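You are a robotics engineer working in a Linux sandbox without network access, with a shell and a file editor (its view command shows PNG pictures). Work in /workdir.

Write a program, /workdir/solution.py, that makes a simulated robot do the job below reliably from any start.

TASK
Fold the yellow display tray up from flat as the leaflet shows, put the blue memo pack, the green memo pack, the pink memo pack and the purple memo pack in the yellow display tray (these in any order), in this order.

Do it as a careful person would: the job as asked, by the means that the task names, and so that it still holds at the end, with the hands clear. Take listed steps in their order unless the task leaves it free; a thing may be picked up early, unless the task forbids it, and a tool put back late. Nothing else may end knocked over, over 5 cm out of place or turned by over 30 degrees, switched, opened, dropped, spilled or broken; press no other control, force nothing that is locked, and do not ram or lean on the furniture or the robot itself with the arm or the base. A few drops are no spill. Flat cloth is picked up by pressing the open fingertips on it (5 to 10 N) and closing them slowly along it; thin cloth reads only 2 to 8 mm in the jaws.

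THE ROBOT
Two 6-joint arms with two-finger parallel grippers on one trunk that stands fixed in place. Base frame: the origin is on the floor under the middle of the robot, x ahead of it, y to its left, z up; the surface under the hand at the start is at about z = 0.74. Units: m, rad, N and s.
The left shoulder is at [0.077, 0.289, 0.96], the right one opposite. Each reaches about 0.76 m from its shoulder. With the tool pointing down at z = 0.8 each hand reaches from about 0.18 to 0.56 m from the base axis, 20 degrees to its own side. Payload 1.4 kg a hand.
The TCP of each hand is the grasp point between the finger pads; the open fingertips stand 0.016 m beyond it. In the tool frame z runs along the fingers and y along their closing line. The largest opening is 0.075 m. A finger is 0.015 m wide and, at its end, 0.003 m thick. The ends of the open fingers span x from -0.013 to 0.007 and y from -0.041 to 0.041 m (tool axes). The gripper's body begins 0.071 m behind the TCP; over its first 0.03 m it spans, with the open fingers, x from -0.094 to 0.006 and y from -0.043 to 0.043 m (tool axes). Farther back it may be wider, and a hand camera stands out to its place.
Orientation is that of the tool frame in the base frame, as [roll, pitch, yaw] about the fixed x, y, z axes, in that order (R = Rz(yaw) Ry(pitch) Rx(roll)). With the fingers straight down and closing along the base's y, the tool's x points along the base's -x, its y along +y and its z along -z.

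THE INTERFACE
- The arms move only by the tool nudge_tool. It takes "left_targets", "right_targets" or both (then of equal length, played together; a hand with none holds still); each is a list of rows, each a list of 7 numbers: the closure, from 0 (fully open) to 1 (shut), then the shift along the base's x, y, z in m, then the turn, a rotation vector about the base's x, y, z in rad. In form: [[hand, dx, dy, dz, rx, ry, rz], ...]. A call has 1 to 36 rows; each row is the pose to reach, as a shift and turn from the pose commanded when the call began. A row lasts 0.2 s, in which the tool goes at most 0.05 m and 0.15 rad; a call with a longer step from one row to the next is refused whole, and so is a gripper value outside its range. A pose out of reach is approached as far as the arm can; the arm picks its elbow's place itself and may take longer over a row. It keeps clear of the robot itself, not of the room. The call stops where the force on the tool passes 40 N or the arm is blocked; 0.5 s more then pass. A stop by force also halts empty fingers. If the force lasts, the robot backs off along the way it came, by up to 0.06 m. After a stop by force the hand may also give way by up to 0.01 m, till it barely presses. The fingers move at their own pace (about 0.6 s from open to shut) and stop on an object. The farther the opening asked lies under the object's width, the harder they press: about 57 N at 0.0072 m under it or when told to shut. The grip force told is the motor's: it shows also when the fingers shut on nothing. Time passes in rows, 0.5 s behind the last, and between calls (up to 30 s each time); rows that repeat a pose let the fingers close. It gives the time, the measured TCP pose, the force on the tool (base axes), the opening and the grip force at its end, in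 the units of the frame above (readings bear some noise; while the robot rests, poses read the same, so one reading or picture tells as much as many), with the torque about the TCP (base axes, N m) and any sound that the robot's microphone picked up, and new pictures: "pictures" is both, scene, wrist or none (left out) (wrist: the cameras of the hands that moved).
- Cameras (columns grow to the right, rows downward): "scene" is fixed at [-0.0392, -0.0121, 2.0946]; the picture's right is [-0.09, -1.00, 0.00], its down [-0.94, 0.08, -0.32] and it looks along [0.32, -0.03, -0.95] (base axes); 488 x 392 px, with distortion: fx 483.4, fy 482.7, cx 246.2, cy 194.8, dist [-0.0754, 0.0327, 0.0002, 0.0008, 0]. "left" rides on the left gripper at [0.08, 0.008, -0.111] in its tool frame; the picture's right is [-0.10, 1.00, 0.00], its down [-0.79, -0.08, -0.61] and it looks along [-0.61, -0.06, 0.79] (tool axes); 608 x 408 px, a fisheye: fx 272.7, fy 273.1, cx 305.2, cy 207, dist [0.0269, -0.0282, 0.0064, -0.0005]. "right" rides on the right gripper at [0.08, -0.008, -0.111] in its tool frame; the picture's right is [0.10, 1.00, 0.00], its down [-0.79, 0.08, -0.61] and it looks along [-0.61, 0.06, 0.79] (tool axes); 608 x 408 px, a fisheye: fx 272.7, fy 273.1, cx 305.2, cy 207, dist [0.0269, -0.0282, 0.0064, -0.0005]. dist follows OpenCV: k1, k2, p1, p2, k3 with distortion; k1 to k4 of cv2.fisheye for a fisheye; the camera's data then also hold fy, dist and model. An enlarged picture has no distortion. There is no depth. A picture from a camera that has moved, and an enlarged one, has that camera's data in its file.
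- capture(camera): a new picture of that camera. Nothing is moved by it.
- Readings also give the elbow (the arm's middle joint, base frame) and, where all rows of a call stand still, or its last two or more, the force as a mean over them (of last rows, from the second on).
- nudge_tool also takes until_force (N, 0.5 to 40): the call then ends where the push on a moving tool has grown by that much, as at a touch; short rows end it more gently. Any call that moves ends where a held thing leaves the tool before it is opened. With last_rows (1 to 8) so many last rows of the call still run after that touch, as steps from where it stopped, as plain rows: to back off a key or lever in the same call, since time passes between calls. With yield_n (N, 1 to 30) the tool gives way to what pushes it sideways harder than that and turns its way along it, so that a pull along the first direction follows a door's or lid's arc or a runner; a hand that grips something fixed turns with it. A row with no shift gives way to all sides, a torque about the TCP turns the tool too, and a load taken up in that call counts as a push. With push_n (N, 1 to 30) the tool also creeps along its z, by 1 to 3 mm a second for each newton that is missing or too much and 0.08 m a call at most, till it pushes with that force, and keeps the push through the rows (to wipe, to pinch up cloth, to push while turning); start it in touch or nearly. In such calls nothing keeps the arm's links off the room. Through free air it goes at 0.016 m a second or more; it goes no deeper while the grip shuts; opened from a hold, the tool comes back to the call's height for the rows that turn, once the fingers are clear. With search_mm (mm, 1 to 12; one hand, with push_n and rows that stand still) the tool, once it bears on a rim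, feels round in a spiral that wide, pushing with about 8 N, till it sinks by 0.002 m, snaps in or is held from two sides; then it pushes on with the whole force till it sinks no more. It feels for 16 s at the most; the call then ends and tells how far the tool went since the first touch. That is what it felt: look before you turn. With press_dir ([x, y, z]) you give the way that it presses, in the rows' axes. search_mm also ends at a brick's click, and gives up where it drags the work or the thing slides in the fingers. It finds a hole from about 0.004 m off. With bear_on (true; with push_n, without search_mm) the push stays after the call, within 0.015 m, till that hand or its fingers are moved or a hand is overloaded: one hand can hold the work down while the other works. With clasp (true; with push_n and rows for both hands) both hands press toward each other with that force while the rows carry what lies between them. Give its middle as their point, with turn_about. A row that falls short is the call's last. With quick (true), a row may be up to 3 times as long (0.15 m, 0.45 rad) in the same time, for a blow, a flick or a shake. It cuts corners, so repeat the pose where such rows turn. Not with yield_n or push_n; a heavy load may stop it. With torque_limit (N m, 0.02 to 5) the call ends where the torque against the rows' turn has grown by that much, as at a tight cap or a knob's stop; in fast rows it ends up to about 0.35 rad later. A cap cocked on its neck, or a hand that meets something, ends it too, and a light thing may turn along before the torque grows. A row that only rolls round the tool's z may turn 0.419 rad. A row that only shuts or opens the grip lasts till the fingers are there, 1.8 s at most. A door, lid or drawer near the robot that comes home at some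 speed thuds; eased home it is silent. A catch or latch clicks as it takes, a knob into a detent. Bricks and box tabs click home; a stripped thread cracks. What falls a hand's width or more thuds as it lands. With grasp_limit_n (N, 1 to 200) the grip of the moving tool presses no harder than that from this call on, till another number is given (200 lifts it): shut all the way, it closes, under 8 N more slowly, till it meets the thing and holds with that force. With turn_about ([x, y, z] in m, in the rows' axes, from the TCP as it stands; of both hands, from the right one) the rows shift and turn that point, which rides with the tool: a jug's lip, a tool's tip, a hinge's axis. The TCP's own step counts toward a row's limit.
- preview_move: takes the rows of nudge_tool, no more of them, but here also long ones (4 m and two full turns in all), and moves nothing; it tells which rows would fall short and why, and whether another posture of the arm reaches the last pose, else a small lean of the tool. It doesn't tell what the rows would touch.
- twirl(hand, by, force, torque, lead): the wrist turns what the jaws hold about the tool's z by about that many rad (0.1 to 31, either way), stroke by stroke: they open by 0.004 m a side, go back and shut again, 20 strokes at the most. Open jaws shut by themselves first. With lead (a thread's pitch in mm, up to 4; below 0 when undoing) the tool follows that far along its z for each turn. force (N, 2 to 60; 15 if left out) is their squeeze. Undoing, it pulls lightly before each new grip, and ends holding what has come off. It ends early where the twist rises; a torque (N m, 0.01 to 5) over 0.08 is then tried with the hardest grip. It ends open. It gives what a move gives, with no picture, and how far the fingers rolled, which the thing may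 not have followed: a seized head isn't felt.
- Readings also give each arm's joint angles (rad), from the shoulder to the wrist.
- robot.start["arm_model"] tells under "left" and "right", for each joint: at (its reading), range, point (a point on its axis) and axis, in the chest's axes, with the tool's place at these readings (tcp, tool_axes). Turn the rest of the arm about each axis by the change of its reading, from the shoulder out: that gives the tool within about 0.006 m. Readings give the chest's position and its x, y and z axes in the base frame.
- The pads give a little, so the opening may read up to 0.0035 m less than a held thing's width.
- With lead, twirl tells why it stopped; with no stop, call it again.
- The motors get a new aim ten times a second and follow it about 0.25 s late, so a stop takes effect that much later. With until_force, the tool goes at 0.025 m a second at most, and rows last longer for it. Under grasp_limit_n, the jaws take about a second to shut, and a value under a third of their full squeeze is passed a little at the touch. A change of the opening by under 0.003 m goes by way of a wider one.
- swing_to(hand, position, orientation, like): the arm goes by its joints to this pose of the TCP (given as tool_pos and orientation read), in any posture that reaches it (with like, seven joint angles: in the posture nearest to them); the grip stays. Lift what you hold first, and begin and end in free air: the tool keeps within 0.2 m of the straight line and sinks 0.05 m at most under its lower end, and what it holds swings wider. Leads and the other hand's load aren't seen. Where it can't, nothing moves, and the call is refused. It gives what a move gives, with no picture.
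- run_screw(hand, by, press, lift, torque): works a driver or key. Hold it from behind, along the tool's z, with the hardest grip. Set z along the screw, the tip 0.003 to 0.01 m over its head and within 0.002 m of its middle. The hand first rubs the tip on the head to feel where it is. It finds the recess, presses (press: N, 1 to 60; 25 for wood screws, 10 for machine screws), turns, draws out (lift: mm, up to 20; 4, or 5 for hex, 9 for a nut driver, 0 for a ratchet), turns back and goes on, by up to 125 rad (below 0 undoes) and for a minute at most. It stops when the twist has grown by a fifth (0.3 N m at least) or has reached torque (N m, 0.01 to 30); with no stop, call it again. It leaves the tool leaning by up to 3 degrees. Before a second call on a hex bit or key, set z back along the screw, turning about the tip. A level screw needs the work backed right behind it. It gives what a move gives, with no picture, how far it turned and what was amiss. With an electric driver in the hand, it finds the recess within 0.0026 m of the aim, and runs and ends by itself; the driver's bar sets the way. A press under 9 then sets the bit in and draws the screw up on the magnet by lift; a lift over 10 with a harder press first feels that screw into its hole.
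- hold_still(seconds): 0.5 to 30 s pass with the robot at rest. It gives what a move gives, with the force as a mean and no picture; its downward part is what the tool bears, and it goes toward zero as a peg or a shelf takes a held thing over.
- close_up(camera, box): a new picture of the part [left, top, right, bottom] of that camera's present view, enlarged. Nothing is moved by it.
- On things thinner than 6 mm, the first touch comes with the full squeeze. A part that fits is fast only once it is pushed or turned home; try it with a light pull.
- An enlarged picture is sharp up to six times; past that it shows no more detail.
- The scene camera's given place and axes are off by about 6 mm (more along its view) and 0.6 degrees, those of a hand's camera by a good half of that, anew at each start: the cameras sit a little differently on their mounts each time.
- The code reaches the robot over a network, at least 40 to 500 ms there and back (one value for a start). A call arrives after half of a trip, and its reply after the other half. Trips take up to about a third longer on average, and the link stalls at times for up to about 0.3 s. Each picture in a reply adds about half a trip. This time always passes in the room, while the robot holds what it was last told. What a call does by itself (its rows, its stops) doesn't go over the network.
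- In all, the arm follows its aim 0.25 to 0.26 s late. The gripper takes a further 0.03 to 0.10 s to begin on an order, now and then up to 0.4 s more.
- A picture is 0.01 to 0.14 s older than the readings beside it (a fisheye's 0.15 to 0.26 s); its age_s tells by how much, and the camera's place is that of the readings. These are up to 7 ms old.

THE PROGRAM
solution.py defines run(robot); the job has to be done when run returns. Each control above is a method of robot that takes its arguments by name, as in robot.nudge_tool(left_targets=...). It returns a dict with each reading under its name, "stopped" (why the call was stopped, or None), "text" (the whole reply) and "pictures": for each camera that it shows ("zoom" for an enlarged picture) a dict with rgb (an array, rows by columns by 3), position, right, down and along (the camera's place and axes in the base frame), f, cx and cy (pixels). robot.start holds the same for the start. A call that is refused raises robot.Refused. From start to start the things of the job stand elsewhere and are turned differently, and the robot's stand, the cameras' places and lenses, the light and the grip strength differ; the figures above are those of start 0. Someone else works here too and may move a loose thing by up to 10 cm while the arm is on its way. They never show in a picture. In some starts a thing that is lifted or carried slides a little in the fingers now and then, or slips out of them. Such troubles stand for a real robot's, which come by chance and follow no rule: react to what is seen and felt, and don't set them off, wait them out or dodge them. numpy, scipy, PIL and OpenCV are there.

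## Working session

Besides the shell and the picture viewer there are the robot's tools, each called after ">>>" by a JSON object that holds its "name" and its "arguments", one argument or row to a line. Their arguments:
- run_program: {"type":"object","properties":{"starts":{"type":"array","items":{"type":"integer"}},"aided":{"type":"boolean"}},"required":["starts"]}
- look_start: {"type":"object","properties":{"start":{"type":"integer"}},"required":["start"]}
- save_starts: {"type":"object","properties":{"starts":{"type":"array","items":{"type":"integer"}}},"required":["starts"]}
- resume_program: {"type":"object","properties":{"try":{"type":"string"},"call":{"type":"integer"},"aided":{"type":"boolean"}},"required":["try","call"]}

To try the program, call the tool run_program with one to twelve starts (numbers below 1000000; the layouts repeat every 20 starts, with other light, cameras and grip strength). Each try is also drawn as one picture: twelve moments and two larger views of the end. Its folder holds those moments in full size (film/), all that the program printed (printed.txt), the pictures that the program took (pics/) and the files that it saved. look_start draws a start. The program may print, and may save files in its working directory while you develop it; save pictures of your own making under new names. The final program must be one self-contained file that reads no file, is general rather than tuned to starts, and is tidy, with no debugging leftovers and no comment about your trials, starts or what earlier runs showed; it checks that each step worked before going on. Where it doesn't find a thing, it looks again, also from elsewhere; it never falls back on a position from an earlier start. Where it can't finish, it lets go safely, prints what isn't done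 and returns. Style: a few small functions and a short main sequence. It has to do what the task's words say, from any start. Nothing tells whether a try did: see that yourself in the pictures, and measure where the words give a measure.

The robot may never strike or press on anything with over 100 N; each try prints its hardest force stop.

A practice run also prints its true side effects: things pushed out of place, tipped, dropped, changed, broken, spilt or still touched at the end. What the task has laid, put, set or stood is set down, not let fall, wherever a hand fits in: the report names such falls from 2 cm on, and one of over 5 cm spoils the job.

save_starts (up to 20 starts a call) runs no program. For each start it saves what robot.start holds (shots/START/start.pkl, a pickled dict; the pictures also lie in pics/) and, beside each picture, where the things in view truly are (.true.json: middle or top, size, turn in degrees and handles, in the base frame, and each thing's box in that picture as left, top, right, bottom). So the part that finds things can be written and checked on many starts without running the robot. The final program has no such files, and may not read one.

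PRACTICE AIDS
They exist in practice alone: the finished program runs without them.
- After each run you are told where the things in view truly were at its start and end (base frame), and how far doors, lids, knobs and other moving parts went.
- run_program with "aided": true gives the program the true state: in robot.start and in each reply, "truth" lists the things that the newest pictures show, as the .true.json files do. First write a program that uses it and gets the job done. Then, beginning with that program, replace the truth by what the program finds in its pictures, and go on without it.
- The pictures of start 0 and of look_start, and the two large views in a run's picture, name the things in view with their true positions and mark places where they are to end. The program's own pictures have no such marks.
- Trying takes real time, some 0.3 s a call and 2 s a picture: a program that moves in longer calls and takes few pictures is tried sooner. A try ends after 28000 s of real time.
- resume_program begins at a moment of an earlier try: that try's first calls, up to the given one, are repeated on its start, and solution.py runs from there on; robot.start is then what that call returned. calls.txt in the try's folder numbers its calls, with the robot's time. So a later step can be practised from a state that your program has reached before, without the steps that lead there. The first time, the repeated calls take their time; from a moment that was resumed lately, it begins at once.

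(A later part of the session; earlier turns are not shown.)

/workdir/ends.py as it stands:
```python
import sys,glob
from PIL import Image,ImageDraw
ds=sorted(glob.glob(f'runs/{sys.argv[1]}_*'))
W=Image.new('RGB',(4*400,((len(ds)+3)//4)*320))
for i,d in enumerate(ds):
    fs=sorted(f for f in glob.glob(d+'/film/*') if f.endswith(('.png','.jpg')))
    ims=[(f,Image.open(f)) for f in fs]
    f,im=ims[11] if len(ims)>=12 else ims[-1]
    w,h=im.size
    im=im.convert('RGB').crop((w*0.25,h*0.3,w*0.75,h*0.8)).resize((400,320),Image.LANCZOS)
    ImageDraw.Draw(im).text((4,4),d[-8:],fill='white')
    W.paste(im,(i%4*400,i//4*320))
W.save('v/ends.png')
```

>>> {"name": "run_program", "arguments": {
  "starts": [400,401,402,403,404,405,406,407,408,409]
}}

```text
start 400: the program ran to its end; ended at 925 s after 364 calls; force stops 1, the hardest at 40 N; side effects: none; picture: runs/080_start400/film.png
truly, at the start (base frame, m): yellow display tray middle [0.369, -0.019, 0.741], turned -70.0 degrees; blue memo pack middle [0.377, 0.279, 0.754], turned 156.0 degrees; yellow display tray inside top [0.373, -0.017, 0.743], turned -70.0 degrees; green memo pack middle [0.497, 0.324, 0.754], turned -128.0 degrees; pink memo pack middle [0.265, -0.342, 0.754], turned 105.0 degrees; purple memo pack middle [0.366, -0.422, 0.754], turned -167.0 degrees; yellow display tray left outer wall middle [0.32, 0.115, 0.741], turned to 0.0 degrees (shut 90.0, open 0.0); yellow display tray left wall top middle [0.311, 0.141, 0.741], turned to 0.0 degrees (shut 90.0, open 0.0); yellow display tray left inner wall middle [0.301, 0.166, 0.741], turned to 0.0 degrees (shut 90.0, open 0.0); yellow display tray right front ear middle [0.31, -0.211, 0.741], turned to 0.0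 degrees (shut 90.0, open 0.0); yellow display tray left front ear middle [0.2, 0.089, 0.741], turned to 0.0 degrees (shut 90.0, open 0.0); yellow display tray left back ear middle [0.428, 0.173, 0.741], turned to 0.0 degrees (shut 90.0, open 0.0); yellow display tray right outer wall middle [0.418, -0.152, 0.741], turned to 0.0 degrees (shut 90.0, open 0.0); yellow display tray right wall top middle [0.428, -0.178, 0.741], turned to 0.0 degrees (shut 90.0, open 0.0); yellow display tray right inner wall middle [0.437, -0.203, 0.741], turned to 0.0 degrees (shut 90.0, open 0.0); yellow display tray front wall middle [0.253, -0.061, 0.741], turned to 0.0 degrees (shut 90.0, open 0.0)
truly, at the end (base frame, m): yellow display tray middle [0.35, 0.003, 0.741], turned -91.0 degrees; blue memo pack middle [0.391, 0.059, 0.757], turned -2.0 degrees; yellow display tray inside top [0.354, 0.003, 0.743], turned -91.0 degrees; green memo pack middle [0.311, 0.063, 0.757], turned -179.0 degrees; pink memo pack middle [0.304, -0.049, 0.757], turned 179.0 degrees; purple memo pack middle [0.386, -0.052, 0.757], turned 0.0 degrees; yellow display tray left wall top middle [0.352, 0.118, 0.789], turned to 94.6 degrees (shut 90.0, open 0.0); yellow display tray left back ear middle [0.407, 0.117, 0.766], turned to 89.7 degrees (shut 90.0, open 0.0); yellow display tray left outer wall middle [0.352, 0.121, 0.766], turned to 89.4 degrees (shut 90.0, open 0.0); yellow display tray left inner wall middle [0.352, 0.114, 0.765], turned to 84.5 degrees (shut 90.0, open 0.0); yellow display tray right wall top middle [0.348, -0.112, 0.789], turned to 94.8 degrees (shut 90.0, open 0.0); yellow display tray left front ear middle [0.296, 0.119, 0.767], turned to 89.7 degrees (shut 90.0,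 open 0.0); yellow display tray right outer wall middle [0.348, -0.116, 0.766], turned to 89.4 degrees (shut 90.0, open 0.0); yellow display tray right back ear middle [0.403, -0.113, 0.766], turned to 89.7 degrees (shut 90.0, open 0.0); yellow display tray right inner wall middle [0.348, -0.108, 0.765], turned to 84.3 degrees (shut 90.0, open 0.0); yellow display tray right front ear middle [0.292, -0.111, 0.767], turned to 89.7 degrees (shut 90.0, open 0.0)
truly, parts that move: yellow display tray left outer wall turns from 90 (shut) to 0 (open) degrees: 0 at the start, 0 to 91.1 on the way, 89.4 at the end; yellow display tray left wall top turns from 90 (shut) to 0 (open) degrees: 0 at the start, -0.2 to 99.6 on the way, 94.6 at the end; yellow display tray left inner wall turns from 90 (shut) to 0 (open) degrees: 0 at the start, 0 to 109.6 on the way, 84.5 at the end; yellow display tray right front ear turns from 90 (shut) to 0 (open) degrees: 0 at the start, -3.2 to 147.4 on the way, 89.7 at the end; yellow display tray left front ear turns from 90 (shut) to 0 (open) degrees: 0 at the start, -3.2 to 140.2 on the way, 89.7 at the end; yellow display tray left back ear turns from 90 (shut) to 0 (open) degrees: 0 at the start, 0 to 151.1 on the way, 89.7 at the end; yellow display tray right outer wall turns from 90 (shut) to 0 (open) degrees: 0 at the start, 0 to 92.8 on the way, 89.4 at the end; yellow display tray right wall top turns from 90 (shut) to 0 (open) degrees: 0 at the start, -0.5 to 99.9 on the way, 94.8 at the end

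start 401: the program ran to its end; ended at 1037 s after 347 calls; force stops 0; side effects: none; picture: runs/080_start401/film.png
truly, at the start (base frame, m): yellow display tray middle [0.358, -0.041, 0.741], turned -86.0 degrees; blue memo pack middle [0.297, 0.305, 0.754], turned 113.0 degrees; yellow display tray inside top [0.362, -0.04, 0.743], turned -86.0 degrees; green memo pack middle [0.547, 0.327, 0.754], turned 66.0 degrees; pink memo pack middle [0.316, -0.339, 0.754], turned 38.0 degrees; purple memo pack middle [0.487, -0.34, 0.754], turned -24.0 degrees; yellow display tray left outer wall middle [0.347, 0.101, 0.741], turned to 0.0 degrees (shut 90.0, open 0.0); yellow display tray left wall top middle [0.345, 0.129, 0.741], turned to 0.0 degrees (shut 90.0, open 0.0); yellow display tray left inner wall middle [0.343, 0.155, 0.741], turned to 0.0 degrees (shut 90.0, open 0.0); yellow display tray right outer wall middle [0.369, -0.183, 0.741], turned to 0.0 degrees (shut 90.0, open 0.0); yellow display tray left front ear middle [0.224, 0.109, 0.741], turned to 0.0 degrees (shut 90.0, open 0.0); yellow display tray front wall middle [0.235, -0.05, 0.741], turned to 0.0 degrees (shut 90.0, open 0.0); yellow display tray right front ear middle [0.249, -0.21, 0.741], turned to 0.0 degrees (shut 90.0, open 0.0); yellow display tray right wall top middle [0.371, -0.21, 0.741], turned to 0.0 degrees (shut 90.0, open 0.0); yellow display tray right inner wall middle [0.373, -0.237, 0.741], turned to 0.0 degrees (shut 90.0, open 0.0); yellow display tray left back ear middle [0.467, 0.128, 0.741], turned to 0.0 degrees (shut 90.0, open 0.0)
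truly, at the end (base frame, m): yellow display tray middle [0.357, 0.005, 0.741], turned -91.0 degrees; blue memo pack middle [0.4, 0.058, 0.757], turned -2.0 degrees; yellow display tray inside top [0.361, 0.005, 0.743], turned -91.0 degrees; green memo pack middle [0.322, 0.064, 0.757], turned 0.0 degrees; pink memo pack middle [0.395, -0.046, 0.757], turned 180.0 degrees; purple memo pack middle [0.316, -0.047, 0.757], turned -1.0 degrees; yellow display tray left wall top middle [0.359, 0.12, 0.789], turned to 94.7 degrees (shut 90.0, open 0.0); yellow display tray right wall top middle [0.355, -0.11, 0.789], turned to 94.9 degrees (shut 90.0, open 0.0); yellow display tray left outer wall middle [0.359, 0.123, 0.766], turned to 89.4 degrees (shut 90.0, open 0.0); yellow display tray left back ear middle [0.414, 0.119, 0.765], turned to 89.7 degrees (shut 90.0, open 0.0); yellow display tray left inner wall middle [0.359, 0.116, 0.765], turned to 84.4 degrees (shut 90.0, open 0.0); yellow display tray left front ear middle [0.303, 0.121, 0.767], turned to 89.7 degrees (shut 90.0, open 0.0); yellow display tray right outer wall middle [0.355, -0.114, 0.766], turned to 89.4 degrees (shut 90.0, open 0.0); yellow display tray right back ear middle [0.409, -0.111, 0.765], turned to 89.7 degrees (shut 90.0, open 0.0); yellow display tray right inner wall middle [0.355, -0.106, 0.765], turned to 84.3 degrees (shut 90.0, open 0.0); yellow display tray right front ear middle [0.299, -0.109, 0.767], turned to 89.7 degrees (shut 90.0, open 0.0)
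truly, parts that move: yellow display tray left outer wall turns from 90 (shut) to 0 (open) degrees: 0 at the start, 0 to 90.8 on the way, 89.4 at the end; yellow display tray left wall top turns from 90 (shut) to 0 (open) degrees: 0 at the start, -0.2 to 99.6 on the way, 94.7 at the end; yellow display tray left inner wall turns from 90 (shut) to 0 (open) degrees: 0 at the start, 0 to 109.6 on the way, 84.4 at the end; yellow display tray right outer wall turns from 90 (shut) to 0 (open) degrees: 0 at the start, 0 to 92.1 on the way, 89.4 at the end; yellow display tray left front ear turns from 90 (shut) to 0 (open) degrees: 0 at the start, -10.5 to 142.6 on the way, 89.7 at the end; yellow display tray front wall turns from 90 (shut) to 0 (open) degrees: 0 at the start, 0 to 136.9 on the way, 86.1 at the end; yellow display tray right front ear turns from 90 (shut) to 0 (open) degrees: 0 at the start, -10.5 to 147.9 on the way, 89.7 at the end; yellow display tray right wall top turns from 90 (shut) to 0 (open) degrees: 0 at the start, -0.3 to 99.9 on the way, 94.9 at the end

start 402: the program ran to its end; ended at 1039 s after 382 calls; force stops 1, the hardest at 40 N; side effects: none; picture: runs/080_start402/film.png
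truly, at the start (base frame, m): yellow display tray middle [0.411, -0.002, 0.741], turned -99.0 degrees; blue memo pack middle [0.431, 0.383, 0.754], turned 82.0 degrees; yellow display tray inside top [0.415, -0.003, 0.743], turned -99.0 degrees; green memo pack middle [0.429, 0.301, 0.754], turned -98.0 degrees; pink memo pack middle [0.424, -0.312, 0.754], turned -162.0 degrees; purple memo pack middle [0.709, -0.197, 0.754], turned -114.0 degrees; yellow display tray left front ear middle [0.317, 0.176, 0.741], turned to 0.0 degrees (shut 90.0, open 0.0); yellow display tray right front ear middle [0.265, -0.14, 0.741], turned to 0.0 degrees (shut 90.0, open 0.0); yellow display tray front wall middle [0.289, 0.018, 0.741], turned to 0.0 degrees (shut 90.0, open 0.0); yellow display tray left outer wall middle [0.434, 0.139, 0.741], turned to 0.0 degrees (shut 90.0, open 0.0); yellow display tray right outer wall middle [0.388, -0.142, 0.741], turned to 0.0 degrees (shut 90.0, open 0.0); yellow display tray left wall top middle [0.438, 0.166, 0.741], turned to 0.0 degrees (shut 90.0, open 0.0); yellow display tray right wall top middle [0.383, -0.169, 0.741], turned to 0.0 degrees (shut 90.0, open 0.0); yellow display tray left inner wall middle [0.443, 0.192, 0.741], turned to 0.0 degrees (shut 90.0, open 0.0); yellow display tray right inner wall middle [0.379, -0.196, 0.741], turned to 0.0 degrees (shut 90.0, open 0.0); yellow display tray left back ear middle [0.557, 0.136, 0.741], turned to 0.0 degrees (shut 90.0, open 0.0)
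truly, at the end (base frame, m): yellow display tray middle [0.369, 0.009, 0.741], turned -89.0 degrees; blue memo pack middle [0.412, 0.059, 0.757], turned 1.0 degrees; yellow display tray inside top [0.373, 0.009, 0.743], turned -89.0 degrees; green memo pack middle [0.329, 0.06, 0.757], turned -178.0 degrees; pink memo pack middle [0.41, -0.046, 0.757], turned 2.0 degrees; purple memo pack middle [0.33, -0.046, 0.757], turned 2.0 degrees; yellow display tray left wall top middle [0.366, 0.124, 0.789], turned to 94.7 degrees (shut 90.0, open 0.0); yellow display tray left back ear middle [0.421, 0.126, 0.766], turned to 89.7 degrees (shut 90.0, open 0.0); yellow display tray left outer wall middle [0.366, 0.128, 0.766], turned to 89.4 degrees (shut 90.0, open 0.0); yellow display tray right wall top middle [0.372, -0.106, 0.79], turned to 88.4 degrees (shut 90.0, open 0.0); yellow display tray left inner wall middle [0.366, 0.121, 0.765], turned to 84.4 degrees (shut 90.0, open 0.0); yellow display tray left front ear middle [0.311, 0.123, 0.767], turned to 89.7 degrees (shut 90.0, open 0.0); yellow display tray right outer wall middle [0.372, -0.109, 0.766], turned to 89.4 degrees (shut 90.0, open 0.0); yellow display tray right back ear middle [0.427, -0.105, 0.766], turned to 89.7 degrees (shut 90.0, open 0.0); yellow display tray right inner wall middle [0.371, -0.102, 0.766], turned to 90.8 degrees (shut 90.0, open 0.0); yellow display tray right front ear middle [0.316, -0.107, 0.767], turned to 89.7 degrees (shut 90.0, open 0.0)
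truly, parts that move: yellow display tray left front ear turns from 90 (shut) to 0 (open) degrees: 0 at the start, -7.5 to 147 on the way, 89.7 at the end; yellow display tray right front ear turns from 90 (shut) to 0 (open) degrees: 0 at the start, -7.5 to 142.3 on the way, 89.7 at the end; yellow display tray front wall turns from 90 (shut) to 0 (open) degrees: 0 at the start, 0 to 134.2 on the way, 86.1 at the end; yellow display tray left outer wall turns from 90 (shut) to 0 (open) degrees: 0 at the start, -0.1 to 91.1 on the way, 89.4 at the end; yellow display tray right outer wall turns from 90 (shut) to 0 (open) degrees: 0 at the start, -1.6 to 91 on the way, 89.4 at the end; yellow display tray left wall top turns from 90 (shut) to 0 (open) degrees: 0 at the start, -0.3 to 99.6 on the way, 94.7 at the end; yellow display tray right wall top turns from 90 (shut) to 0 (open) degrees: 0 at the start, -0.3 to 99 on the way, 88.4 at the end; yellow display tray left inner wall turns from 90 (shut) to 0 (open) degrees: 0 at the start, 0 to 109.4 on the way, 84.4 at the end

start 403: the program ran to its end; ended at 950 s after 366 calls; force stops 2, the hardest at 40 N; side effects: none; picture: runs/080_start403/film.png
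truly, at the start (base frame, m): yellow display tray middle [0.361, -0.109, 0.741], turned -77.0 degrees; blue memo pack middle [0.441, 0.338, 0.754], turned 69.0 degrees; yellow display tray inside top [0.365, -0.108, 0.743], turned -77.0 degrees; green memo pack middle [0.562, 0.212, 0.754], turned -101.0 degrees; pink memo pack middle [0.33, -0.443, 0.754], turned 32.0 degrees; purple memo pack middle [0.624, -0.407, 0.754], turned 26.0 degrees; yellow display tray front wall middle [0.241, -0.136, 0.741], turned to 0.0 degrees (shut 90.0, open 0.0); yellow display tray right front ear middle [0.278, -0.292, 0.741], turned to 0.0 degrees (shut 90.0, open 0.0); yellow display tray right outer wall middle [0.393, -0.248, 0.741], turned to 0.0 degrees (shut 90.0, open 0.0); yellow display tray right wall top middle [0.399, -0.275, 0.741], turned to 0.0 degrees (shut 90.0, open 0.0); yellow display tray right inner wall middle [0.405, -0.301, 0.741], turned to 0.0 degrees (shut 90.0, open 0.0); yellow display tray left outer wall middle [0.33, 0.03, 0.741], turned to 0.0 degrees (shut 90.0, open 0.0); yellow display tray left front ear middle [0.207, 0.02, 0.741], turned to 0.0 degrees (shut 90.0, open 0.0); yellow display tray back wall middle [0.482, -0.082, 0.741], turned to 0.0 degrees (shut 90.0, open 0.0); yellow display tray left wall top middle [0.324, 0.057, 0.741], turned to 0.0 degrees (shut 90.0, open 0.0); yellow display tray right back ear middle [0.515, -0.238, 0.741], turned to 0.0 degrees (shut 90.0, open 0.0)
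truly, at the end (base frame, m): yellow display tray middle [0.362, 0.009, 0.741], turned -92.0 degrees; blue memo pack middle [0.405, 0.062, 0.757], turned -2.0 degrees; yellow display tray inside top [0.366, 0.009, 0.743], turned -92.0 degrees; green memo pack middle [0.327, 0.069, 0.757], turned 178.0 degrees; pink memo pack middle [0.403, -0.043, 0.757], turned 178.0 degrees; purple memo pack middle [0.322, -0.04, 0.757], turned 179.0 degrees; yellow display tray left wall top middle [0.365, 0.124, 0.79], turned to 87.2 degrees (shut 90.0, open 0.0); yellow display tray left outer wall middle [0.366, 0.128, 0.766], turned to 89.4 degrees (shut 90.0, open 0.0); yellow display tray right wall top middle [0.359, -0.106, 0.789], turned to 94.3 degrees (shut 90.0, open 0.0); yellow display tray left back ear middle [0.42, 0.123, 0.766], turned to 89.7 degrees (shut 90.0, open 0.0); yellow display tray left inner wall middle [0.365, 0.121, 0.766], turned to 91.9 degrees (shut 90.0, open 0.0); yellow display tray right back ear middle [0.414, -0.107, 0.766], turned to 89.7 degrees (shut 90.0, open 0.0); yellow display tray left front ear middle [0.31, 0.126, 0.767], turned to 89.7 degrees (shut 90.0, open 0.0); yellow display tray right outer wall middle [0.359, -0.109, 0.766], turned to 89.4 degrees (shut 90.0, open 0.0); yellow display tray right inner wall middle [0.359, -0.102, 0.765], turned to 84.9 degrees (shut 90.0, open 0.0); yellow display tray right front ear middle [0.304, -0.104, 0.767], turned to 89.7 degrees (shut 90.0, open 0.0)
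truly, parts that move: yellow display tray front wall turns from 90 (shut) to 0 (open) degrees: 0 at the start, 0 to 135.5 on the way, 86 at the end; yellow display tray right front ear turns from 90 (shut) to 0 (open) degrees: 0 at the start, -4.8 to 150.3 on the way, 89.7 at the end; yellow display tray right outer wall turns from 90 (shut) to 0 (open) degrees: 0 at the start, -0.2 to 92.4 on the way, 89.4 at the end; yellow display tray right wall top turns from 90 (shut) to 0 (open) degrees: 0 at the start, -0.4 to 99.1 on the way, 94.3 at the end; yellow display tray right inner wall turns from 90 (shut) to 0 (open) degrees: 0 at the start, 0 to 110 on the way, 84.9 at the end; yellow display tray left outer wall turns from 90 (shut) to 0 (open) degrees: 0 at the start, 0 to 90.9 on the way, 89.4 at the end; yellow display tray left front ear turns from 90 (shut) to 0 (open) degrees: 0 at the start, -4.8 to 142.3 on the way, 89.7 at the end; yellow display tray back wall turns from 90 (shut) to 0 (open) degrees: 0 at the start, 0 to 92.7 on the way, 88.1 at the end

start 404: the program ran to its end; ended at 950 s after 363 calls; force stops 0; side effects: none; picture: runs/080_start404/film.png
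truly, at the start (base frame, m): yellow display tray middle [0.376, -0.073, 0.741], turned -107.0 degrees; blue memo pack middle [0.28, 0.207, 0.754], turned -105.0 degrees; yellow display tray inside top [0.379, -0.074, 0.743], turned -107.0 degrees; green memo pack middle [0.465, 0.228, 0.754], turned -39.0 degrees; pink memo pack middle [0.328, -0.466, 0.754], turned -138.0 degrees; purple memo pack middle [0.49, -0.456, 0.754], turned 49.0 degrees; yellow display tray right wall top middle [0.325, -0.235, 0.741], turned to 0.0 degrees (shut 90.0, open 0.0); yellow display tray right outer wall middle [0.333, -0.209, 0.741], turned to 0.0 degrees (shut 90.0, open 0.0); yellow display tray right inner wall middle [0.317, -0.261, 0.741], turned to 0.0 degrees (shut 90.0, open 0.0); yellow display tray front wall middle [0.258, -0.036, 0.741], turned to 0.0 degrees (shut 90.0, open 0.0); yellow display tray left front ear middle [0.307, 0.116, 0.741], turned to 0.0 degrees (shut 90.0, open 0.0); yellow display tray right front ear middle [0.212, -0.19, 0.741], turned to 0.0 degrees (shut 90.0, open 0.0); yellow display tray right back ear middle [0.445, -0.262, 0.741], turned to 0.0 degrees (shut 90.0, open 0.0); yellow display tray left outer wall middle [0.418, 0.063, 0.741], turned to 0.0 degrees (shut 90.0, open 0.0); yellow display tray left wall top middle [0.426, 0.089, 0.741], turned to 0.0 degrees (shut 90.0, open 0.0); yellow display tray left inner wall middle [0.434, 0.115, 0.741], turned to 0.0 degrees (shut 90.0, open 0.0)
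truly, at the end (base frame, m): yellow display tray middle [0.369, 0.004, 0.741], turned -88.0 degrees; blue memo pack middle [0.405, 0.059, 0.757], turned -178.0 degrees; yellow display tray inside top [0.373, 0.004, 0.743], turned -88.0 degrees; green memo pack middle [0.327, 0.059, 0.757], turned -178.0 degrees; pink memo pack middle [0.414, -0.049, 0.757], turned 2.0 degrees; purple memo pack middle [0.332, -0.051, 0.757], turned -178.0 degrees; yellow display tray left wall top middle [0.365, 0.119, 0.789], turned to 94.5 degrees (shut 90.0, open 0.0); yellow display tray right wall top middle [0.373, -0.111, 0.79], turned to 87.5 degrees (shut 90.0, open 0.0); yellow display tray left back ear middle [0.42, 0.121, 0.765], turned to 89.7 degrees (shut 90.0, open 0.0); yellow display tray left outer wall middle [0.365, 0.122, 0.766], turned to 89.4 degrees (shut 90.0, open 0.0); yellow display tray left inner wall middle [0.365, 0.115, 0.765], turned to 84.6 degrees (shut 90.0, open 0.0); yellow display tray right outer wall middle [0.373, -0.115, 0.766], turned to 89.4 degrees (shut 90.0, open 0.0); yellow display tray right back ear middle [0.427, -0.11, 0.765], turned to 89.7 degrees (shut 90.0, open 0.0); yellow display tray right inner wall middle [0.372, -0.108, 0.766], turned to 91.6 degrees (shut 90.0, open 0.0); yellow display tray left front ear middle [0.309, 0.117, 0.767], turned to 89.7 degrees (shut 90.0, open 0.0); yellow display tray right front ear middle [0.317, -0.113, 0.767], turned to 89.7 degrees (shut 90.0, open 0.0)
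truly, parts that move: yellow display tray right wall top turns from 90 (shut) to 0 (open) degrees: 0 at the start, -0.3 to 99.9 on the way, 87.5 at the end; yellow display tray right outer wall turns from 90 (shut) to 0 (open) degrees: 0 at the start, -2.7 to 91.2 on the way, 89.4 at the end; yellow display tray right inner wall turns from 90 (shut) to 0 (open) degrees: 0 at the start, 0 to 108.6 on the way, 91.6 at the end; yellow display tray front wall turns from 90 (shut) to 0 (open) degrees: 0 at the start, 0 to 134.8 on the way, 86.1 at the end; yellow display tray left front ear turns from 90 (shut) to 0 (open) degrees: 0 at the start, -7.6 to 152 on the way, 89.7 at the end; yellow display tray right front ear turns from 90 (shut) to 0 (open) degrees: 0 at the start, -7.6 to 140.3 on the way, 89.7 at the end; yellow display tray right back ear turns from 90 (shut) to 0 (open) degrees: 0 at the start, -2.3 to 167.7 on the way, 89.7 at the end; yellow display tray left outer wall turns from 90 (shut) to 0 (open) degrees: 0 at the start, 0 to 91.5 on the way, 89.4 at the end

start 405: the program ran to its end; ended at 906 s after 361 calls; force stops 0; side effects: none; picture: runs/080_start405/film.png
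truly, at the start (base frame, m): yellow display tray middle [0.338, -0.1, 0.741], turned 80.0 degrees; blue memo pack middle [0.252, 0.253, 0.754], turned -101.0 degrees; yellow display tray inside top [0.334, -0.1, 0.743], turned 80.0 degrees; green memo pack middle [0.432, 0.32, 0.754], turned -21.0 degrees; pink memo pack middle [0.258, -0.434, 0.754], turned -56.0 degrees; purple memo pack middle [0.451, -0.444, 0.754], turned 73.0 degrees; yellow display tray right back ear middle [0.247, 0.078, 0.741], turned to 0.0 degrees (shut 90.0, open 0.0); yellow display tray right outer wall middle [0.364, 0.04, 0.741], turned to 0.0 degrees (shut 90.0, open 0.0); yellow display tray right wall top middle [0.368, 0.067, 0.741], turned to 0.0 degrees (shut 90.0, open 0.0); yellow display tray right inner wall middle [0.373, 0.093, 0.741], turned to 0.0 degrees (shut 90.0, open 0.0); yellow display tray back wall middle [0.217, -0.079, 0.741], turned to 0.0 degrees (shut 90.0, open 0.0); yellow display tray left outer wall middle [0.313, -0.241, 0.741], turned to 0.0 degrees (shut 90.0, open 0.0); yellow display tray left wall top middle [0.308, -0.268, 0.741], turned to 0.0 degrees (shut 90.0, open 0.0); yellow display tray left inner wall middle [0.303, -0.294, 0.741], turned to 0.0 degrees (shut 90.0, open 0.0); yellow display tray left front ear middle [0.43, -0.279, 0.741], turned to 0.0 degrees (shut 90.0, open 0.0); yellow display tray left back ear middle [0.19, -0.236, 0.741], turned to 0.0 degrees (shut 90.0, open 0.0)
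truly, at the end (base frame, m): yellow display tray middle [0.366, 0.004, 0.741], turned 89.0 degrees; blue memo pack middle [0.408, 0.058, 0.757], turned 180.0 degrees; yellow display tray inside top [0.362, 0.004, 0.743], turned 89.0 degrees; green memo pack middle [0.326, 0.061, 0.757], turned 179.0 degrees; pink memo pack middle [0.321, -0.048, 0.757], turned -1.0 degrees; purple memo pack middle [0.401, -0.052, 0.757], turned 179.0 degrees; yellow display tray right wall top middle [0.368, 0.119, 0.789], turned to 94.5 degrees (shut 90.0, open 0.0); yellow display tray left wall top middle [0.363, -0.111, 0.789], turned to 94.8 degrees (shut 90.0, open 0.0); yellow display tray right outer wall middle [0.368, 0.123, 0.766], turned to 89.4 degrees (shut 90.0, open 0.0); yellow display tray right front ear middle [0.422, 0.118, 0.765], turned to 89.7 degrees (shut 90.0, open 0.0); yellow display tray right inner wall middle [0.368, 0.116, 0.765], turned to 84.7 degrees (shut 90.0, open 0.0); yellow display tray right back ear middle [0.312, 0.12, 0.767], turned to 89.7 degrees (shut 90.0, open 0.0); yellow display tray left outer wall middle [0.363, -0.114, 0.766], turned to 89.4 degrees (shut 90.0, open 0.0); yellow display tray left front ear middle [0.418, -0.112, 0.765], turned to 89.7 degrees (shut 90.0, open 0.0); yellow display tray left inner wall middle [0.363, -0.107, 0.765], turned to 84.3 degrees (shut 90.0, open 0.0); yellow display tray left back ear middle [0.308, -0.11, 0.767], turned to 89.7 degrees (shut 90.0, open 0.0)
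truly, parts that move: yellow display tray right back ear turns from 90 (shut) to 0 (open) degrees: 0 at the start, -9.1 to 145.6 on the way, 89.7 at the end; yellow display tray right outer wall turns from 90 (shut) to 0 (open) degrees: 0 at the start, 0 to 90.8 on the way, 89.4 at the end; yellow display tray right wall top turns from 90 (shut) to 0 (open) degrees: 0 at the start, -0.1 to 98.7 on the way, 94.5 at the end; yellow display tray right inner wall turns from 90 (shut) to 0 (open) degrees: 0 at the start, 0 to 109.6 on the way, 84.7 at the end; yellow display tray back wall turns from 90 (shut) to 0 (open) degrees: 0 at the start, 0 to 134.8 on the way, 86.1 at the end; yellow display tray left outer wall turns from 90 (shut) to 0 (open) degrees: 0 at the start, -1.6 to 91.8 on the way, 89.4 at the end; yellow display tray left wall top turns from 90 (shut) to 0 (open) degrees: 0 at the start, -0.4 to 99.7 on the way, 94.8 at the end; yellow display tray left inner wall turns from 90 (shut) to 0 (open) degrees: 0 at the start, -0.1 to 110.1 on the way, 84.3 at the end

start 406: the program ran to its end; ended at 967 s after 380 calls; force stops 0; side effects: none; picture: runs/080_start406/film.png
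truly, at the start (base frame, m): yellow display tray middle [0.412, -0.182, 0.741], turned 113.0 degrees; blue memo pack middle [0.422, 0.198, 0.754], turned 139.0 degrees; yellow display tray inside top [0.408, -0.184, 0.743], turned 113.0 degrees; green memo pack middle [0.627, 0.207, 0.754], turned -144.0 degrees; pink memo pack middle [0.508, -0.473, 0.754], turned 4.0 degrees; purple memo pack middle [0.695, -0.434, 0.754], turned 37.0 degrees; yellow display tray left back ear middle [0.364, -0.377, 0.741], turned to 0.0 degrees (shut 90.0, open 0.0); yellow display tray back wall middle [0.299, -0.231, 0.741], turned to 0.0 degrees (shut 90.0, open 0.0); yellow display tray left inner wall middle [0.49, -0.363, 0.741], turned to 0.0 degrees (shut 90.0, open 0.0); yellow display tray left wall top middle [0.479, -0.338, 0.741], turned to 0.0 degrees (shut 90.0, open 0.0); yellow display tray left outer wall middle [0.468, -0.313, 0.741], turned to 0.0 degrees (shut 90.0, open 0.0)
truly, at the end (base frame, m): yellow display tray middle [0.364, 0.002, 0.741], turned 91.0 degrees; blue memo pack middle [0.403, 0.058, 0.757], turned 1.0 degrees; yellow display tray inside top [0.36, 0.002, 0.743], turned 91.0 degrees; green memo pack middle [0.323, 0.06, 0.757], turned -179.0 degrees; pink memo pack middle [0.402, -0.051, 0.757], turned -179.0 degrees; purple memo pack middle [0.322, -0.055, 0.757], turned -179.0 degrees; yellow display tray right wall top middle [0.363, 0.117, 0.789], turned to 94.6 degrees (shut 90.0, open 0.0); yellow display tray left wall top middle [0.365, -0.113, 0.789], turned to 92.2 degrees (shut 90.0, open 0.0); yellow display tray right outer wall middle [0.363, 0.121, 0.766], turned to 89.4 degrees (shut 90.0, open 0.0); yellow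 display tray right front ear middle [0.417, 0.118, 0.765], turned to 89.7 degrees (shut 90.0, open 0.0); yellow display tray right inner wall middle [0.363, 0.114, 0.765], turned to 84.5 degrees (shut 90.0, open 0.0); yellow display tray left outer wall middle [0.365, -0.116, 0.766], turned to 89.4 degrees (shut 90.0, open 0.0); yellow display tray right back ear middle [0.307, 0.117, 0.767], turned to 89.7 degrees (shut 90.0, open 0.0); yellow display tray left front ear middle [0.42, -0.112, 0.765], turned to 89.7 degrees (shut 90.0, open 0.0); yellow display tray left inner wall middle [0.365, -0.109, 0.766], turned to 87.0 degrees (shut 90.0, open 0.0); yellow display tray left back ear middle [0.309, -0.114, 0.767], turned to 89.7 degrees (shut 90.0, open 0.0)
truly, parts that move: yellow display tray left back ear turns from 90 (shut) to 0 (open) degrees: 0 at the start, -5 to 144 on the way, 89.7 at the end; yellow display tray back wall turns from 90 (shut) to 0 (open) degrees: 0 at the start, 0 to 134.1 on the way, 86.1 at the end; yellow display tray left inner wall turns from 90 (shut) to 0 (open) degrees: 0 at the start, 0 to 109.5 on the way, 87 at the end; yellow display tray left wall top turns from 90 (shut) to 0 (open) degrees: 0 at the start, -0.5 to 99.2 on the way, 92.2 at the end; yellow display tray left outer wall turns from 90 (shut) to 0 (open) degrees: 0 at the start, -0.1 to 91.2 on the way, 89.4 at the end; yellow display tray front wall turns from 90 (shut) to 0 (open) degrees: 0 at the start, 0 to 96 on the way, 89.1 at the end; yellow display tray right outer wall turns from 90 (shut) to 0 (open) degrees: 0 at the start, 0 to 91.1 on the way, 89.4 at the end; yellow display tray right wall top turns from 90 (shut) to 0 (open) degrees: 0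 at the start, -0.1 to 99.7 on the way, 94.6 at the end

start 407: the program ran to its end; ended at 980 s after 365 calls; force stops 1, the hardest at 40 N; side effects: none; picture: runs/080_start407/film.png
truly, at the start (base frame, m): yellow display tray middle [0.352, 0.023, 0.741], turned -86.0 degrees; blue memo pack middle [0.238, 0.399, 0.754], turned -57.0 degrees; yellow display tray inside top [0.356, 0.023, 0.743], turned -86.0 degrees; green memo pack middle [0.457, 0.378, 0.754], turned 33.0 degrees; pink memo pack middle [0.393, -0.23, 0.754], turned -83.0 degrees; purple memo pack middle [0.536, -0.302, 0.754], turned -16.0 degrees; yellow display tray front wall middle [0.229, 0.014, 0.741], turned to 0.0 degrees (shut 90.0, open 0.0); yellow display tray right front ear middle [0.242, -0.145, 0.741], turned to 0.0 degrees (shut 90.0, open 0.0); yellow display tray right outer wall middle [0.362, -0.119, 0.741], turned to 0.0 degrees (shut 90.0, open 0.0); yellow display tray right wall top middle [0.364, -0.147, 0.741], turned to 0.0 degrees (shut 90.0, open 0.0); yellow display tray right inner wall middle [0.366, -0.173, 0.741], turned to 0.0 degrees (shut 90.0, open 0.0); yellow display tray left outer wall middle [0.341, 0.165, 0.741], turned to 0.0 degrees (shut 90.0, open 0.0); yellow display tray left wall top middle [0.339, 0.192, 0.741], turned to 0.0 degrees (shut 90.0, open 0.0); yellow display tray left inner wall middle [0.338, 0.219, 0.741], turned to 0.0 degrees (shut 90.0, open 0.0); yellow display tray left front ear middle [0.219, 0.173, 0.741], turned to 0.0 degrees (shut 90.0, open 0.0); yellow display tray back wall middle [0.475, 0.032, 0.741], turned to 0.0 degrees (shut 90.0, open 0.0)
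truly, at the end (base frame, m): yellow display tray middle [0.355, 0.01, 0.741], turned -90.0 degrees; blue memo pack middle [0.314, 0.065, 0.757], turned 180.0 degrees; yellow display tray inside top [0.359, 0.01, 0.743], turned -90.0 degrees; green memo pack middle [0.396, 0.068, 0.757], turned 0.0 degrees; pink memo pack middle [0.395, -0.043, 0.757], turned 1.0 degrees; purple memo pack middle [0.313, -0.044, 0.757], turned 0.0 degrees; yellow display tray left wall top middle [0.354, 0.125, 0.789], turned to 94.3 degrees (shut 90.0, open 0.0); yellow display tray left back ear middle [0.41, 0.126, 0.766], turned to 89.7 degrees (shut 90.0, open 0.0); yellow display tray right wall top middle [0.356, -0.105, 0.789], turned to 94.8 degrees (shut 90.0, open 0.0); yellow display tray left outer wall middle [0.354, 0.129, 0.766], turned to 89.4 degrees (shut 90.0, open 0.0); yellow display tray left inner wall middle [0.354, 0.122, 0.765], turned to 84.9 degrees (shut 90.0, open 0.0); yellow display tray right back ear middle [0.411, -0.105, 0.766], turned to 89.7 degrees (shut 90.0, open 0.0); yellow display tray right outer wall middle [0.356, -0.108, 0.766], turned to 89.4 degrees (shut 90.0, open 0.0); yellow display tray left front ear middle [0.299, 0.125, 0.767], turned to 89.7 degrees (shut 90.0, open 0.0); yellow display tray right inner wall middle [0.356, -0.101, 0.765], turned to 84.3 degrees (shut 90.0, open 0.0); yellow display tray right front ear middle [0.3, -0.105, 0.767], turned to 89.7 degrees (shut 90.0, open 0.0)
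truly, parts that move: yellow display tray front wall turns from 90 (shut) to 0 (open) degrees: 0 at the start, 0 to 135.8 on the way, 86.1 at the end; yellow display tray right front ear turns from 90 (shut) to 0 (open) degrees: 0 at the start, -3.4 to 147.1 on the way, 89.7 at the end; yellow display tray right outer wall turns from 90 (shut) to 0 (open) degrees: 0 at the start, 0 to 91.8 on the way, 89.4 at the end; yellow display tray right wall top turns from 90 (shut) to 0 (open) degrees: 0 at the start, -0.3 to 99.9 on the way, 94.8 at the end; yellow display tray right inner wall turns from 90 (shut) to 0 (open) degrees: 0 at the start, -0.1 to 109.3 on the way, 84.3 at the end; yellow display tray left outer wall turns from 90 (shut) to 0 (open) degrees: 0 at the start, -0.1 to 91 on the way, 89.4 at the end; yellow display tray left wall top turns from 90 (shut) to 0 (open) degrees: 0 at the start, -0.2 to 99.7 on the way, 94.3 at the end; yellow display tray left inner wall turns from 90 (shut) to 0 (open) degrees: 0 at the start, 0 to 110.9 on the way, 84.9 at the end

start 408: the program ran to its end; ended at 976 s after 362 calls; force stops 0; side effects: none; picture: runs/080_start408/film.png
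truly, at the start (base frame, m): yellow display tray middle [0.364, 0.115, 0.741], turned 105.0 degrees; blue memo pack middle [0.367, 0.439, 0.754], turned 48.0 degrees; yellow display tray inside top [0.36, 0.113, 0.743], turned 105.0 degrees; green memo pack middle [0.598, 0.379, 0.754], turned 149.0 degrees; pink memo pack middle [0.27, -0.272, 0.754], turned -128.0 degrees; purple memo pack middle [0.635, -0.264, 0.754], turned -159.0 degrees; yellow display tray left back ear middle [0.289, -0.072, 0.741], turned to 0.0 degrees (shut 90.0, open 0.0); yellow display tray right outer wall middle [0.326, 0.252, 0.741], turned to 0.0 degrees (shut 90.0, open 0.0); yellow display tray right wall top middle [0.319, 0.278, 0.741], turned to 0.0 degrees (shut 90.0, open 0.0); yellow display tray right inner wall middle [0.312, 0.304, 0.741], turned to 0.0 degrees (shut 90.0, open 0.0); yellow display tray back wall middle [0.246, 0.082, 0.741], turned to 0.0 degrees (shut 90.0, open 0.0); yellow display tray right back ear middle [0.204, 0.236, 0.741], turned to 0.0 degrees (shut 90.0, open 0.0); yellow display tray right front ear middle [0.439, 0.301, 0.741], turned to 0.0 degrees (shut 90.0, open 0.0); yellow display tray left outer wall middle [0.402, -0.023, 0.741], turned to 0.0 degrees (shut 90.0, open 0.0); yellow display tray left wall top middle [0.409, -0.049, 0.741], turned to 0.0 degrees (shut 90.0, open 0.0); yellow display tray left inner wall middle [0.417, -0.075, 0.741], turned to 0.0 degrees (shut 90.0, open 0.0)
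truly, at the end (base frame, m): yellow display tray middle [0.351, 0.002, 0.741], turned 87.0 degrees; blue memo pack middle [0.398, 0.051, 0.757], turned -4.0 degrees; yellow display tray inside top [0.347, 0.002, 0.743], turned 87.0 degrees; green memo pack middle [0.316, 0.061, 0.757], turned -3.0 degrees; pink memo pack middle [0.385, -0.052, 0.757], turned -3.0 degrees; purple memo pack middle [0.302, -0.051, 0.757], turned -4.0 degrees; yellow display tray right wall top middle [0.358, 0.117, 0.79], turned to 87.5 degrees (shut 90.0, open 0.0); yellow display tray right outer wall middle [0.358, 0.12, 0.766], turned to 89.4 degrees (shut 90.0, open 0.0); yellow display tray right front ear middle [0.413, 0.113, 0.765], turned to 89.7 degrees (shut 90.0, open 0.0); yellow display tray right inner wall middle [0.358, 0.113, 0.766], turned to 91.7 degrees (shut 90.0, open 0.0); yellow display tray left wall top middle [0.344, -0.113, 0.789], turned to 94.6 degrees (shut 90.0, open 0.0); yellow display tray right back ear middle [0.302, 0.12, 0.767], turned to 89.7 degrees (shut 90.0, open 0.0); yellow display tray left front ear middle [0.399, -0.116, 0.765], turned to 89.7 degrees (shut 90.0, open 0.0); yellow display tray left outer wall middle [0.344, -0.117, 0.766], turned to 89.4 degrees (shut 90.0, open 0.0); yellow display tray left inner wall middle [0.345, -0.109, 0.765], turned to 84.5 degrees (shut 90.0, open 0.0); yellow display tray left back ear middle [0.289, -0.11, 0.767], turned to 89.7 degrees (shut 90.0, open 0.0)
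truly, parts that move: yellow display tray left back ear turns from 90 (shut) to 0 (open) degrees: 0 at the start, -9.6 to 155.6 on the way, 89.7 at the end; yellow display tray right outer wall turns from 90 (shut) to 0 (open) degrees: 0 at the start, -0.1 to 90.9 on the way, 89.4 at the end; yellow display tray right wall top turns from 90 (shut) to 0 (open) degrees: 0 at the start, -0.2 to 99.6 on the way, 87.5 at the end; yellow display tray right inner wall turns from 90 (shut) to 0 (open) degrees: 0 at the start, 0 to 108.6 on the way, 91.7 at the end; yellow display tray back wall turns from 90 (shut) to 0 (open) degrees: 0 at the start, 0 to 135.2 on the way, 86.1 at the end; yellow display tray right back ear turns from 90 (shut) to 0 (open) degrees: 0 at the start, -9.6 to 136.5 on the way, 89.7 at the end; yellow display tray right front ear turns from 90 (shut) to 0 (open) degrees: 0 at the start, 0 to 152.4 on the way, 89.7 at the end; yellow display tray left outer wall turns from 90 (shut) to 0 (open) degrees: 0 at the start, 0 to 92.2 on the way, 89.4 at the end

start 409: the program ran to its end; ended at 958 s after 367 calls; force stops 1, the hardest at 40 N; side effects: none; picture: runs/080_start409/film.png
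truly, at the start (base frame, m): yellow display tray middle [0.328, 0.114, 0.741], turned -104.0 degrees; blue memo pack middle [0.384, 0.397, 0.754], turned 33.0 degrees; yellow display tray inside top [0.332, 0.113, 0.743], turned -104.0 degrees; green memo pack middle [0.584, 0.328, 0.754], turned -97.0 degrees; pink memo pack middle [0.272, -0.269, 0.754], turned 38.0 degrees; purple memo pack middle [0.489, -0.351, 0.754], turned -175.0 degrees; yellow display tray right wall top middle [0.287, -0.051, 0.741], turned to 0.0 degrees (shut 90.0, open 0.0); yellow display tray right inner wall middle [0.281, -0.078, 0.741], turned to 0.0 degrees (shut 90.0, open 0.0); yellow display tray right outer wall middle [0.294, -0.025, 0.741], turned to 0.0 degrees (shut 90.0, open 0.0); yellow display tray right back ear middle [0.408, -0.071, 0.741], turned to 0.0 degrees (shut 90.0, open 0.0); yellow display tray right front ear middle [0.171, -0.013, 0.741], turned to 0.0 degrees (shut 90.0, open 0.0); yellow display tray back wall middle [0.447, 0.084, 0.741], turned to 0.0 degrees (shut 90.0, open 0.0); yellow display tray front wall middle [0.208, 0.143, 0.741], turned to 0.0 degrees (shut 90.0, open 0.0); yellow display tray left outer wall middle [0.362, 0.252, 0.741], turned to 0.0 degrees (shut 90.0, open 0.0); yellow display tray left front ear middle [0.247, 0.298, 0.741], turned to 0.0 degrees (shut 90.0, open 0.0); yellow display tray left wall top middle [0.368, 0.279, 0.741], turned to 0.0 degrees (shut 90.0, open 0.0)
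truly, at the end (base frame, m): yellow display tray middle [0.352, 0.0, 0.741], turned -91.0 degrees; blue memo pack middle [0.399, 0.049, 0.757], turned -1.0 degrees; yellow display tray inside top [0.356, 0.0, 0.743], turned -91.0 degrees; green memo pack middle [0.315, 0.057, 0.757], turned 179.0 degrees; pink memo pack middle [0.391, -0.052, 0.757], turned -180.0 degrees; purple memo pack middle [0.312, -0.053, 0.757], turned 178.0 degrees; yellow display tray left wall top middle [0.354, 0.115, 0.789], turned to 94.7 degrees (shut 90.0, open 0.0); yellow display tray right wall top middle [0.35, -0.115, 0.789], turned to 94.9 degrees (shut 90.0, open 0.0); yellow display tray left outer wall middle [0.354, 0.119, 0.766], turned to 89.4 degrees (shut 90.0, open 0.0); yellow display tray left back ear middle [0.409, 0.114, 0.765], turned to 89.7 degrees (shut 90.0, open 0.0); yellow display tray left inner wall middle [0.354, 0.111, 0.765], turned to 84.4 degrees (shut 90.0, open 0.0); yellow display tray right outer wall middle [0.35, -0.119, 0.766], turned to 89.4 degrees (shut 90.0, open 0.0); yellow display tray right back ear middle [0.405, -0.116, 0.765], turned to 89.7 degrees (shut 90.0, open 0.0); yellow display tray left front ear middle [0.299, 0.116, 0.767], turned to 89.7 degrees (shut 90.0, open 0.0); yellow display tray right inner wall middle [0.35, -0.111, 0.765], turned to 84.2 degrees (shut 90.0, open 0.0); yellow display tray right front ear middle [0.294, -0.114, 0.767], turned to 89.7 degrees (shut 90.0, open 0.0)
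truly, parts that move: yellow display tray right wall top turns from 90 (shut) to 0 (open) degrees: 0 at the start, -0.3 to 99.9 on the way, 94.9 at the end; yellow display tray right inner wall turns from 90 (shut) to 0 (open) degrees: 0 at the start, 0 to 110.1 on the way, 84.2 at the end; yellow display tray right outer wall turns from 90 (shut) to 0 (open) degrees: 0 at the start, 0 to 91.7 on the way, 89.4 at the end; yellow display tray right back ear turns from 90 (shut) to 0 (open) degrees: 0 at the start, -0.6 to 161.3 on the way, 89.7 at the end; yellow display tray right front ear turns from 90 (shut) to 0 (open) degrees: 0 at the start, -6.7 to 150.2 on the way, 89.7 at the end; yellow display tray back wall turns from 90 (shut) to 0 (open) degrees: 0 at the start, 0 to 94.7 on the way, 89.3 at the end; yellow display tray front wall turns from 90 (shut) to 0 (open) degrees: 0 at the start, 0 to 136.4 on the way, 86.1 at the end; yellow display tray left outer wall turns from 90 (shut) to 0 (open) degrees: 0 at the start, -0.1 to 90.9 on the way, 89.4 at the end
```

```bash
cd /workdir && cat runs/080_start4*/printed.txt; python3 ends.py 080; for d in runs/080_start4*; do echo $d $(grep -c -i "thud" $d/calls.txt) $(grep -c -i "left the tool" $d/calls.txt); done; head -c 1500 runs/080_start400/calls.txt; ls runs/080_start400
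```

```text
runs/080_start400 0 0
runs/080_start401 0 0
runs/080_start402 0 0
runs/080_start403 0 0
runs/080_start404 0 0
runs/080_start405 0 0
runs/080_start406 0 0
runs/080_start407 0 0
runs/080_start408 0 0
runs/080_start409 0 0
1 5.5 s nudge_tool
2 5.6 s capture
3 5.8 s capture
4 11.8 s nudge_tool
5 11.9 s capture
6 12.3 s capture
7 17.6 s nudge_tool
8 17.7 s capture
9 17.9 s capture
10 24.1 s nudge_tool
11 24.2 s capture
12 24.3 s capture
13 28.6 s nudge_tool
14 28.8 s capture
15 29.0 s capture
16 34.7 s nudge_tool
17 34.8 s capture
18 36.6 s nudge_tool
19 36.7 s capture
20 41.3 s nudge_tool
21 43.8 s nudge_tool
22 47.2 s nudge_tool
23 53.1 s nudge_tool
24 53.2 s capture
25 53.4 s capture
26 61.5 s nudge_tool
27 61.6 s capture
28 61.8 s capture
29 65.1 s nudge_tool
30 65.2 s capture
31 65.4 s capture
32 70.7 s nudge_tool
33 70.8 s capture
34 71.0 s capture
35 74.0 s nudge_tool
36 78.6 s nudge_tool
37 80.0 s nudge_tool
38 81.2 s nudge_tool
39 85.1 s nudge_tool
40 88.8 s nudge_tool
41 92.0 s nudge_tool
42 92.1 s capture
43 92.3 s capture
44 100.0 s nudge_tool
45 100.1 s capture
46 100.3 s capture
47 104.0 s nudge_tool
48 104.2 s capture
49 104.3 s capture
50 109.7 s nudge_tool
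51 109.8 s capture
52 113.2 s nudge_tool
53 118.7 s nudge_tool
54 118.9 s capture
55 120.7 s nudge_tool
56 120.8 s capture
57 123.3 s nudge_tool
58 126.3 s nudge_tool
59 128.4 s nudge_tool
60 133.7 s nudge_tool
61 135.7 s nudge_tool
62 138.2 s nudge_tool
63 141.9 s nudge_tool
64 142.0 s capture
65 145.0 s nudge_tool
66 146.5 s nudge_tool
67 147.9 s nudge_tool
68 149.3 s nudge_tool
69 150.8 s nudge_tool
70 152.3 s nudge_tool
71 153.8 s nudge_tool
72 155.0 s nudge_tool
73 156.3 s nudge_tool
74 157.7 s nudge_tool
75 162.6 s nudge_calls.txt
film
film.png
pics
printed.txt
solution.py
```

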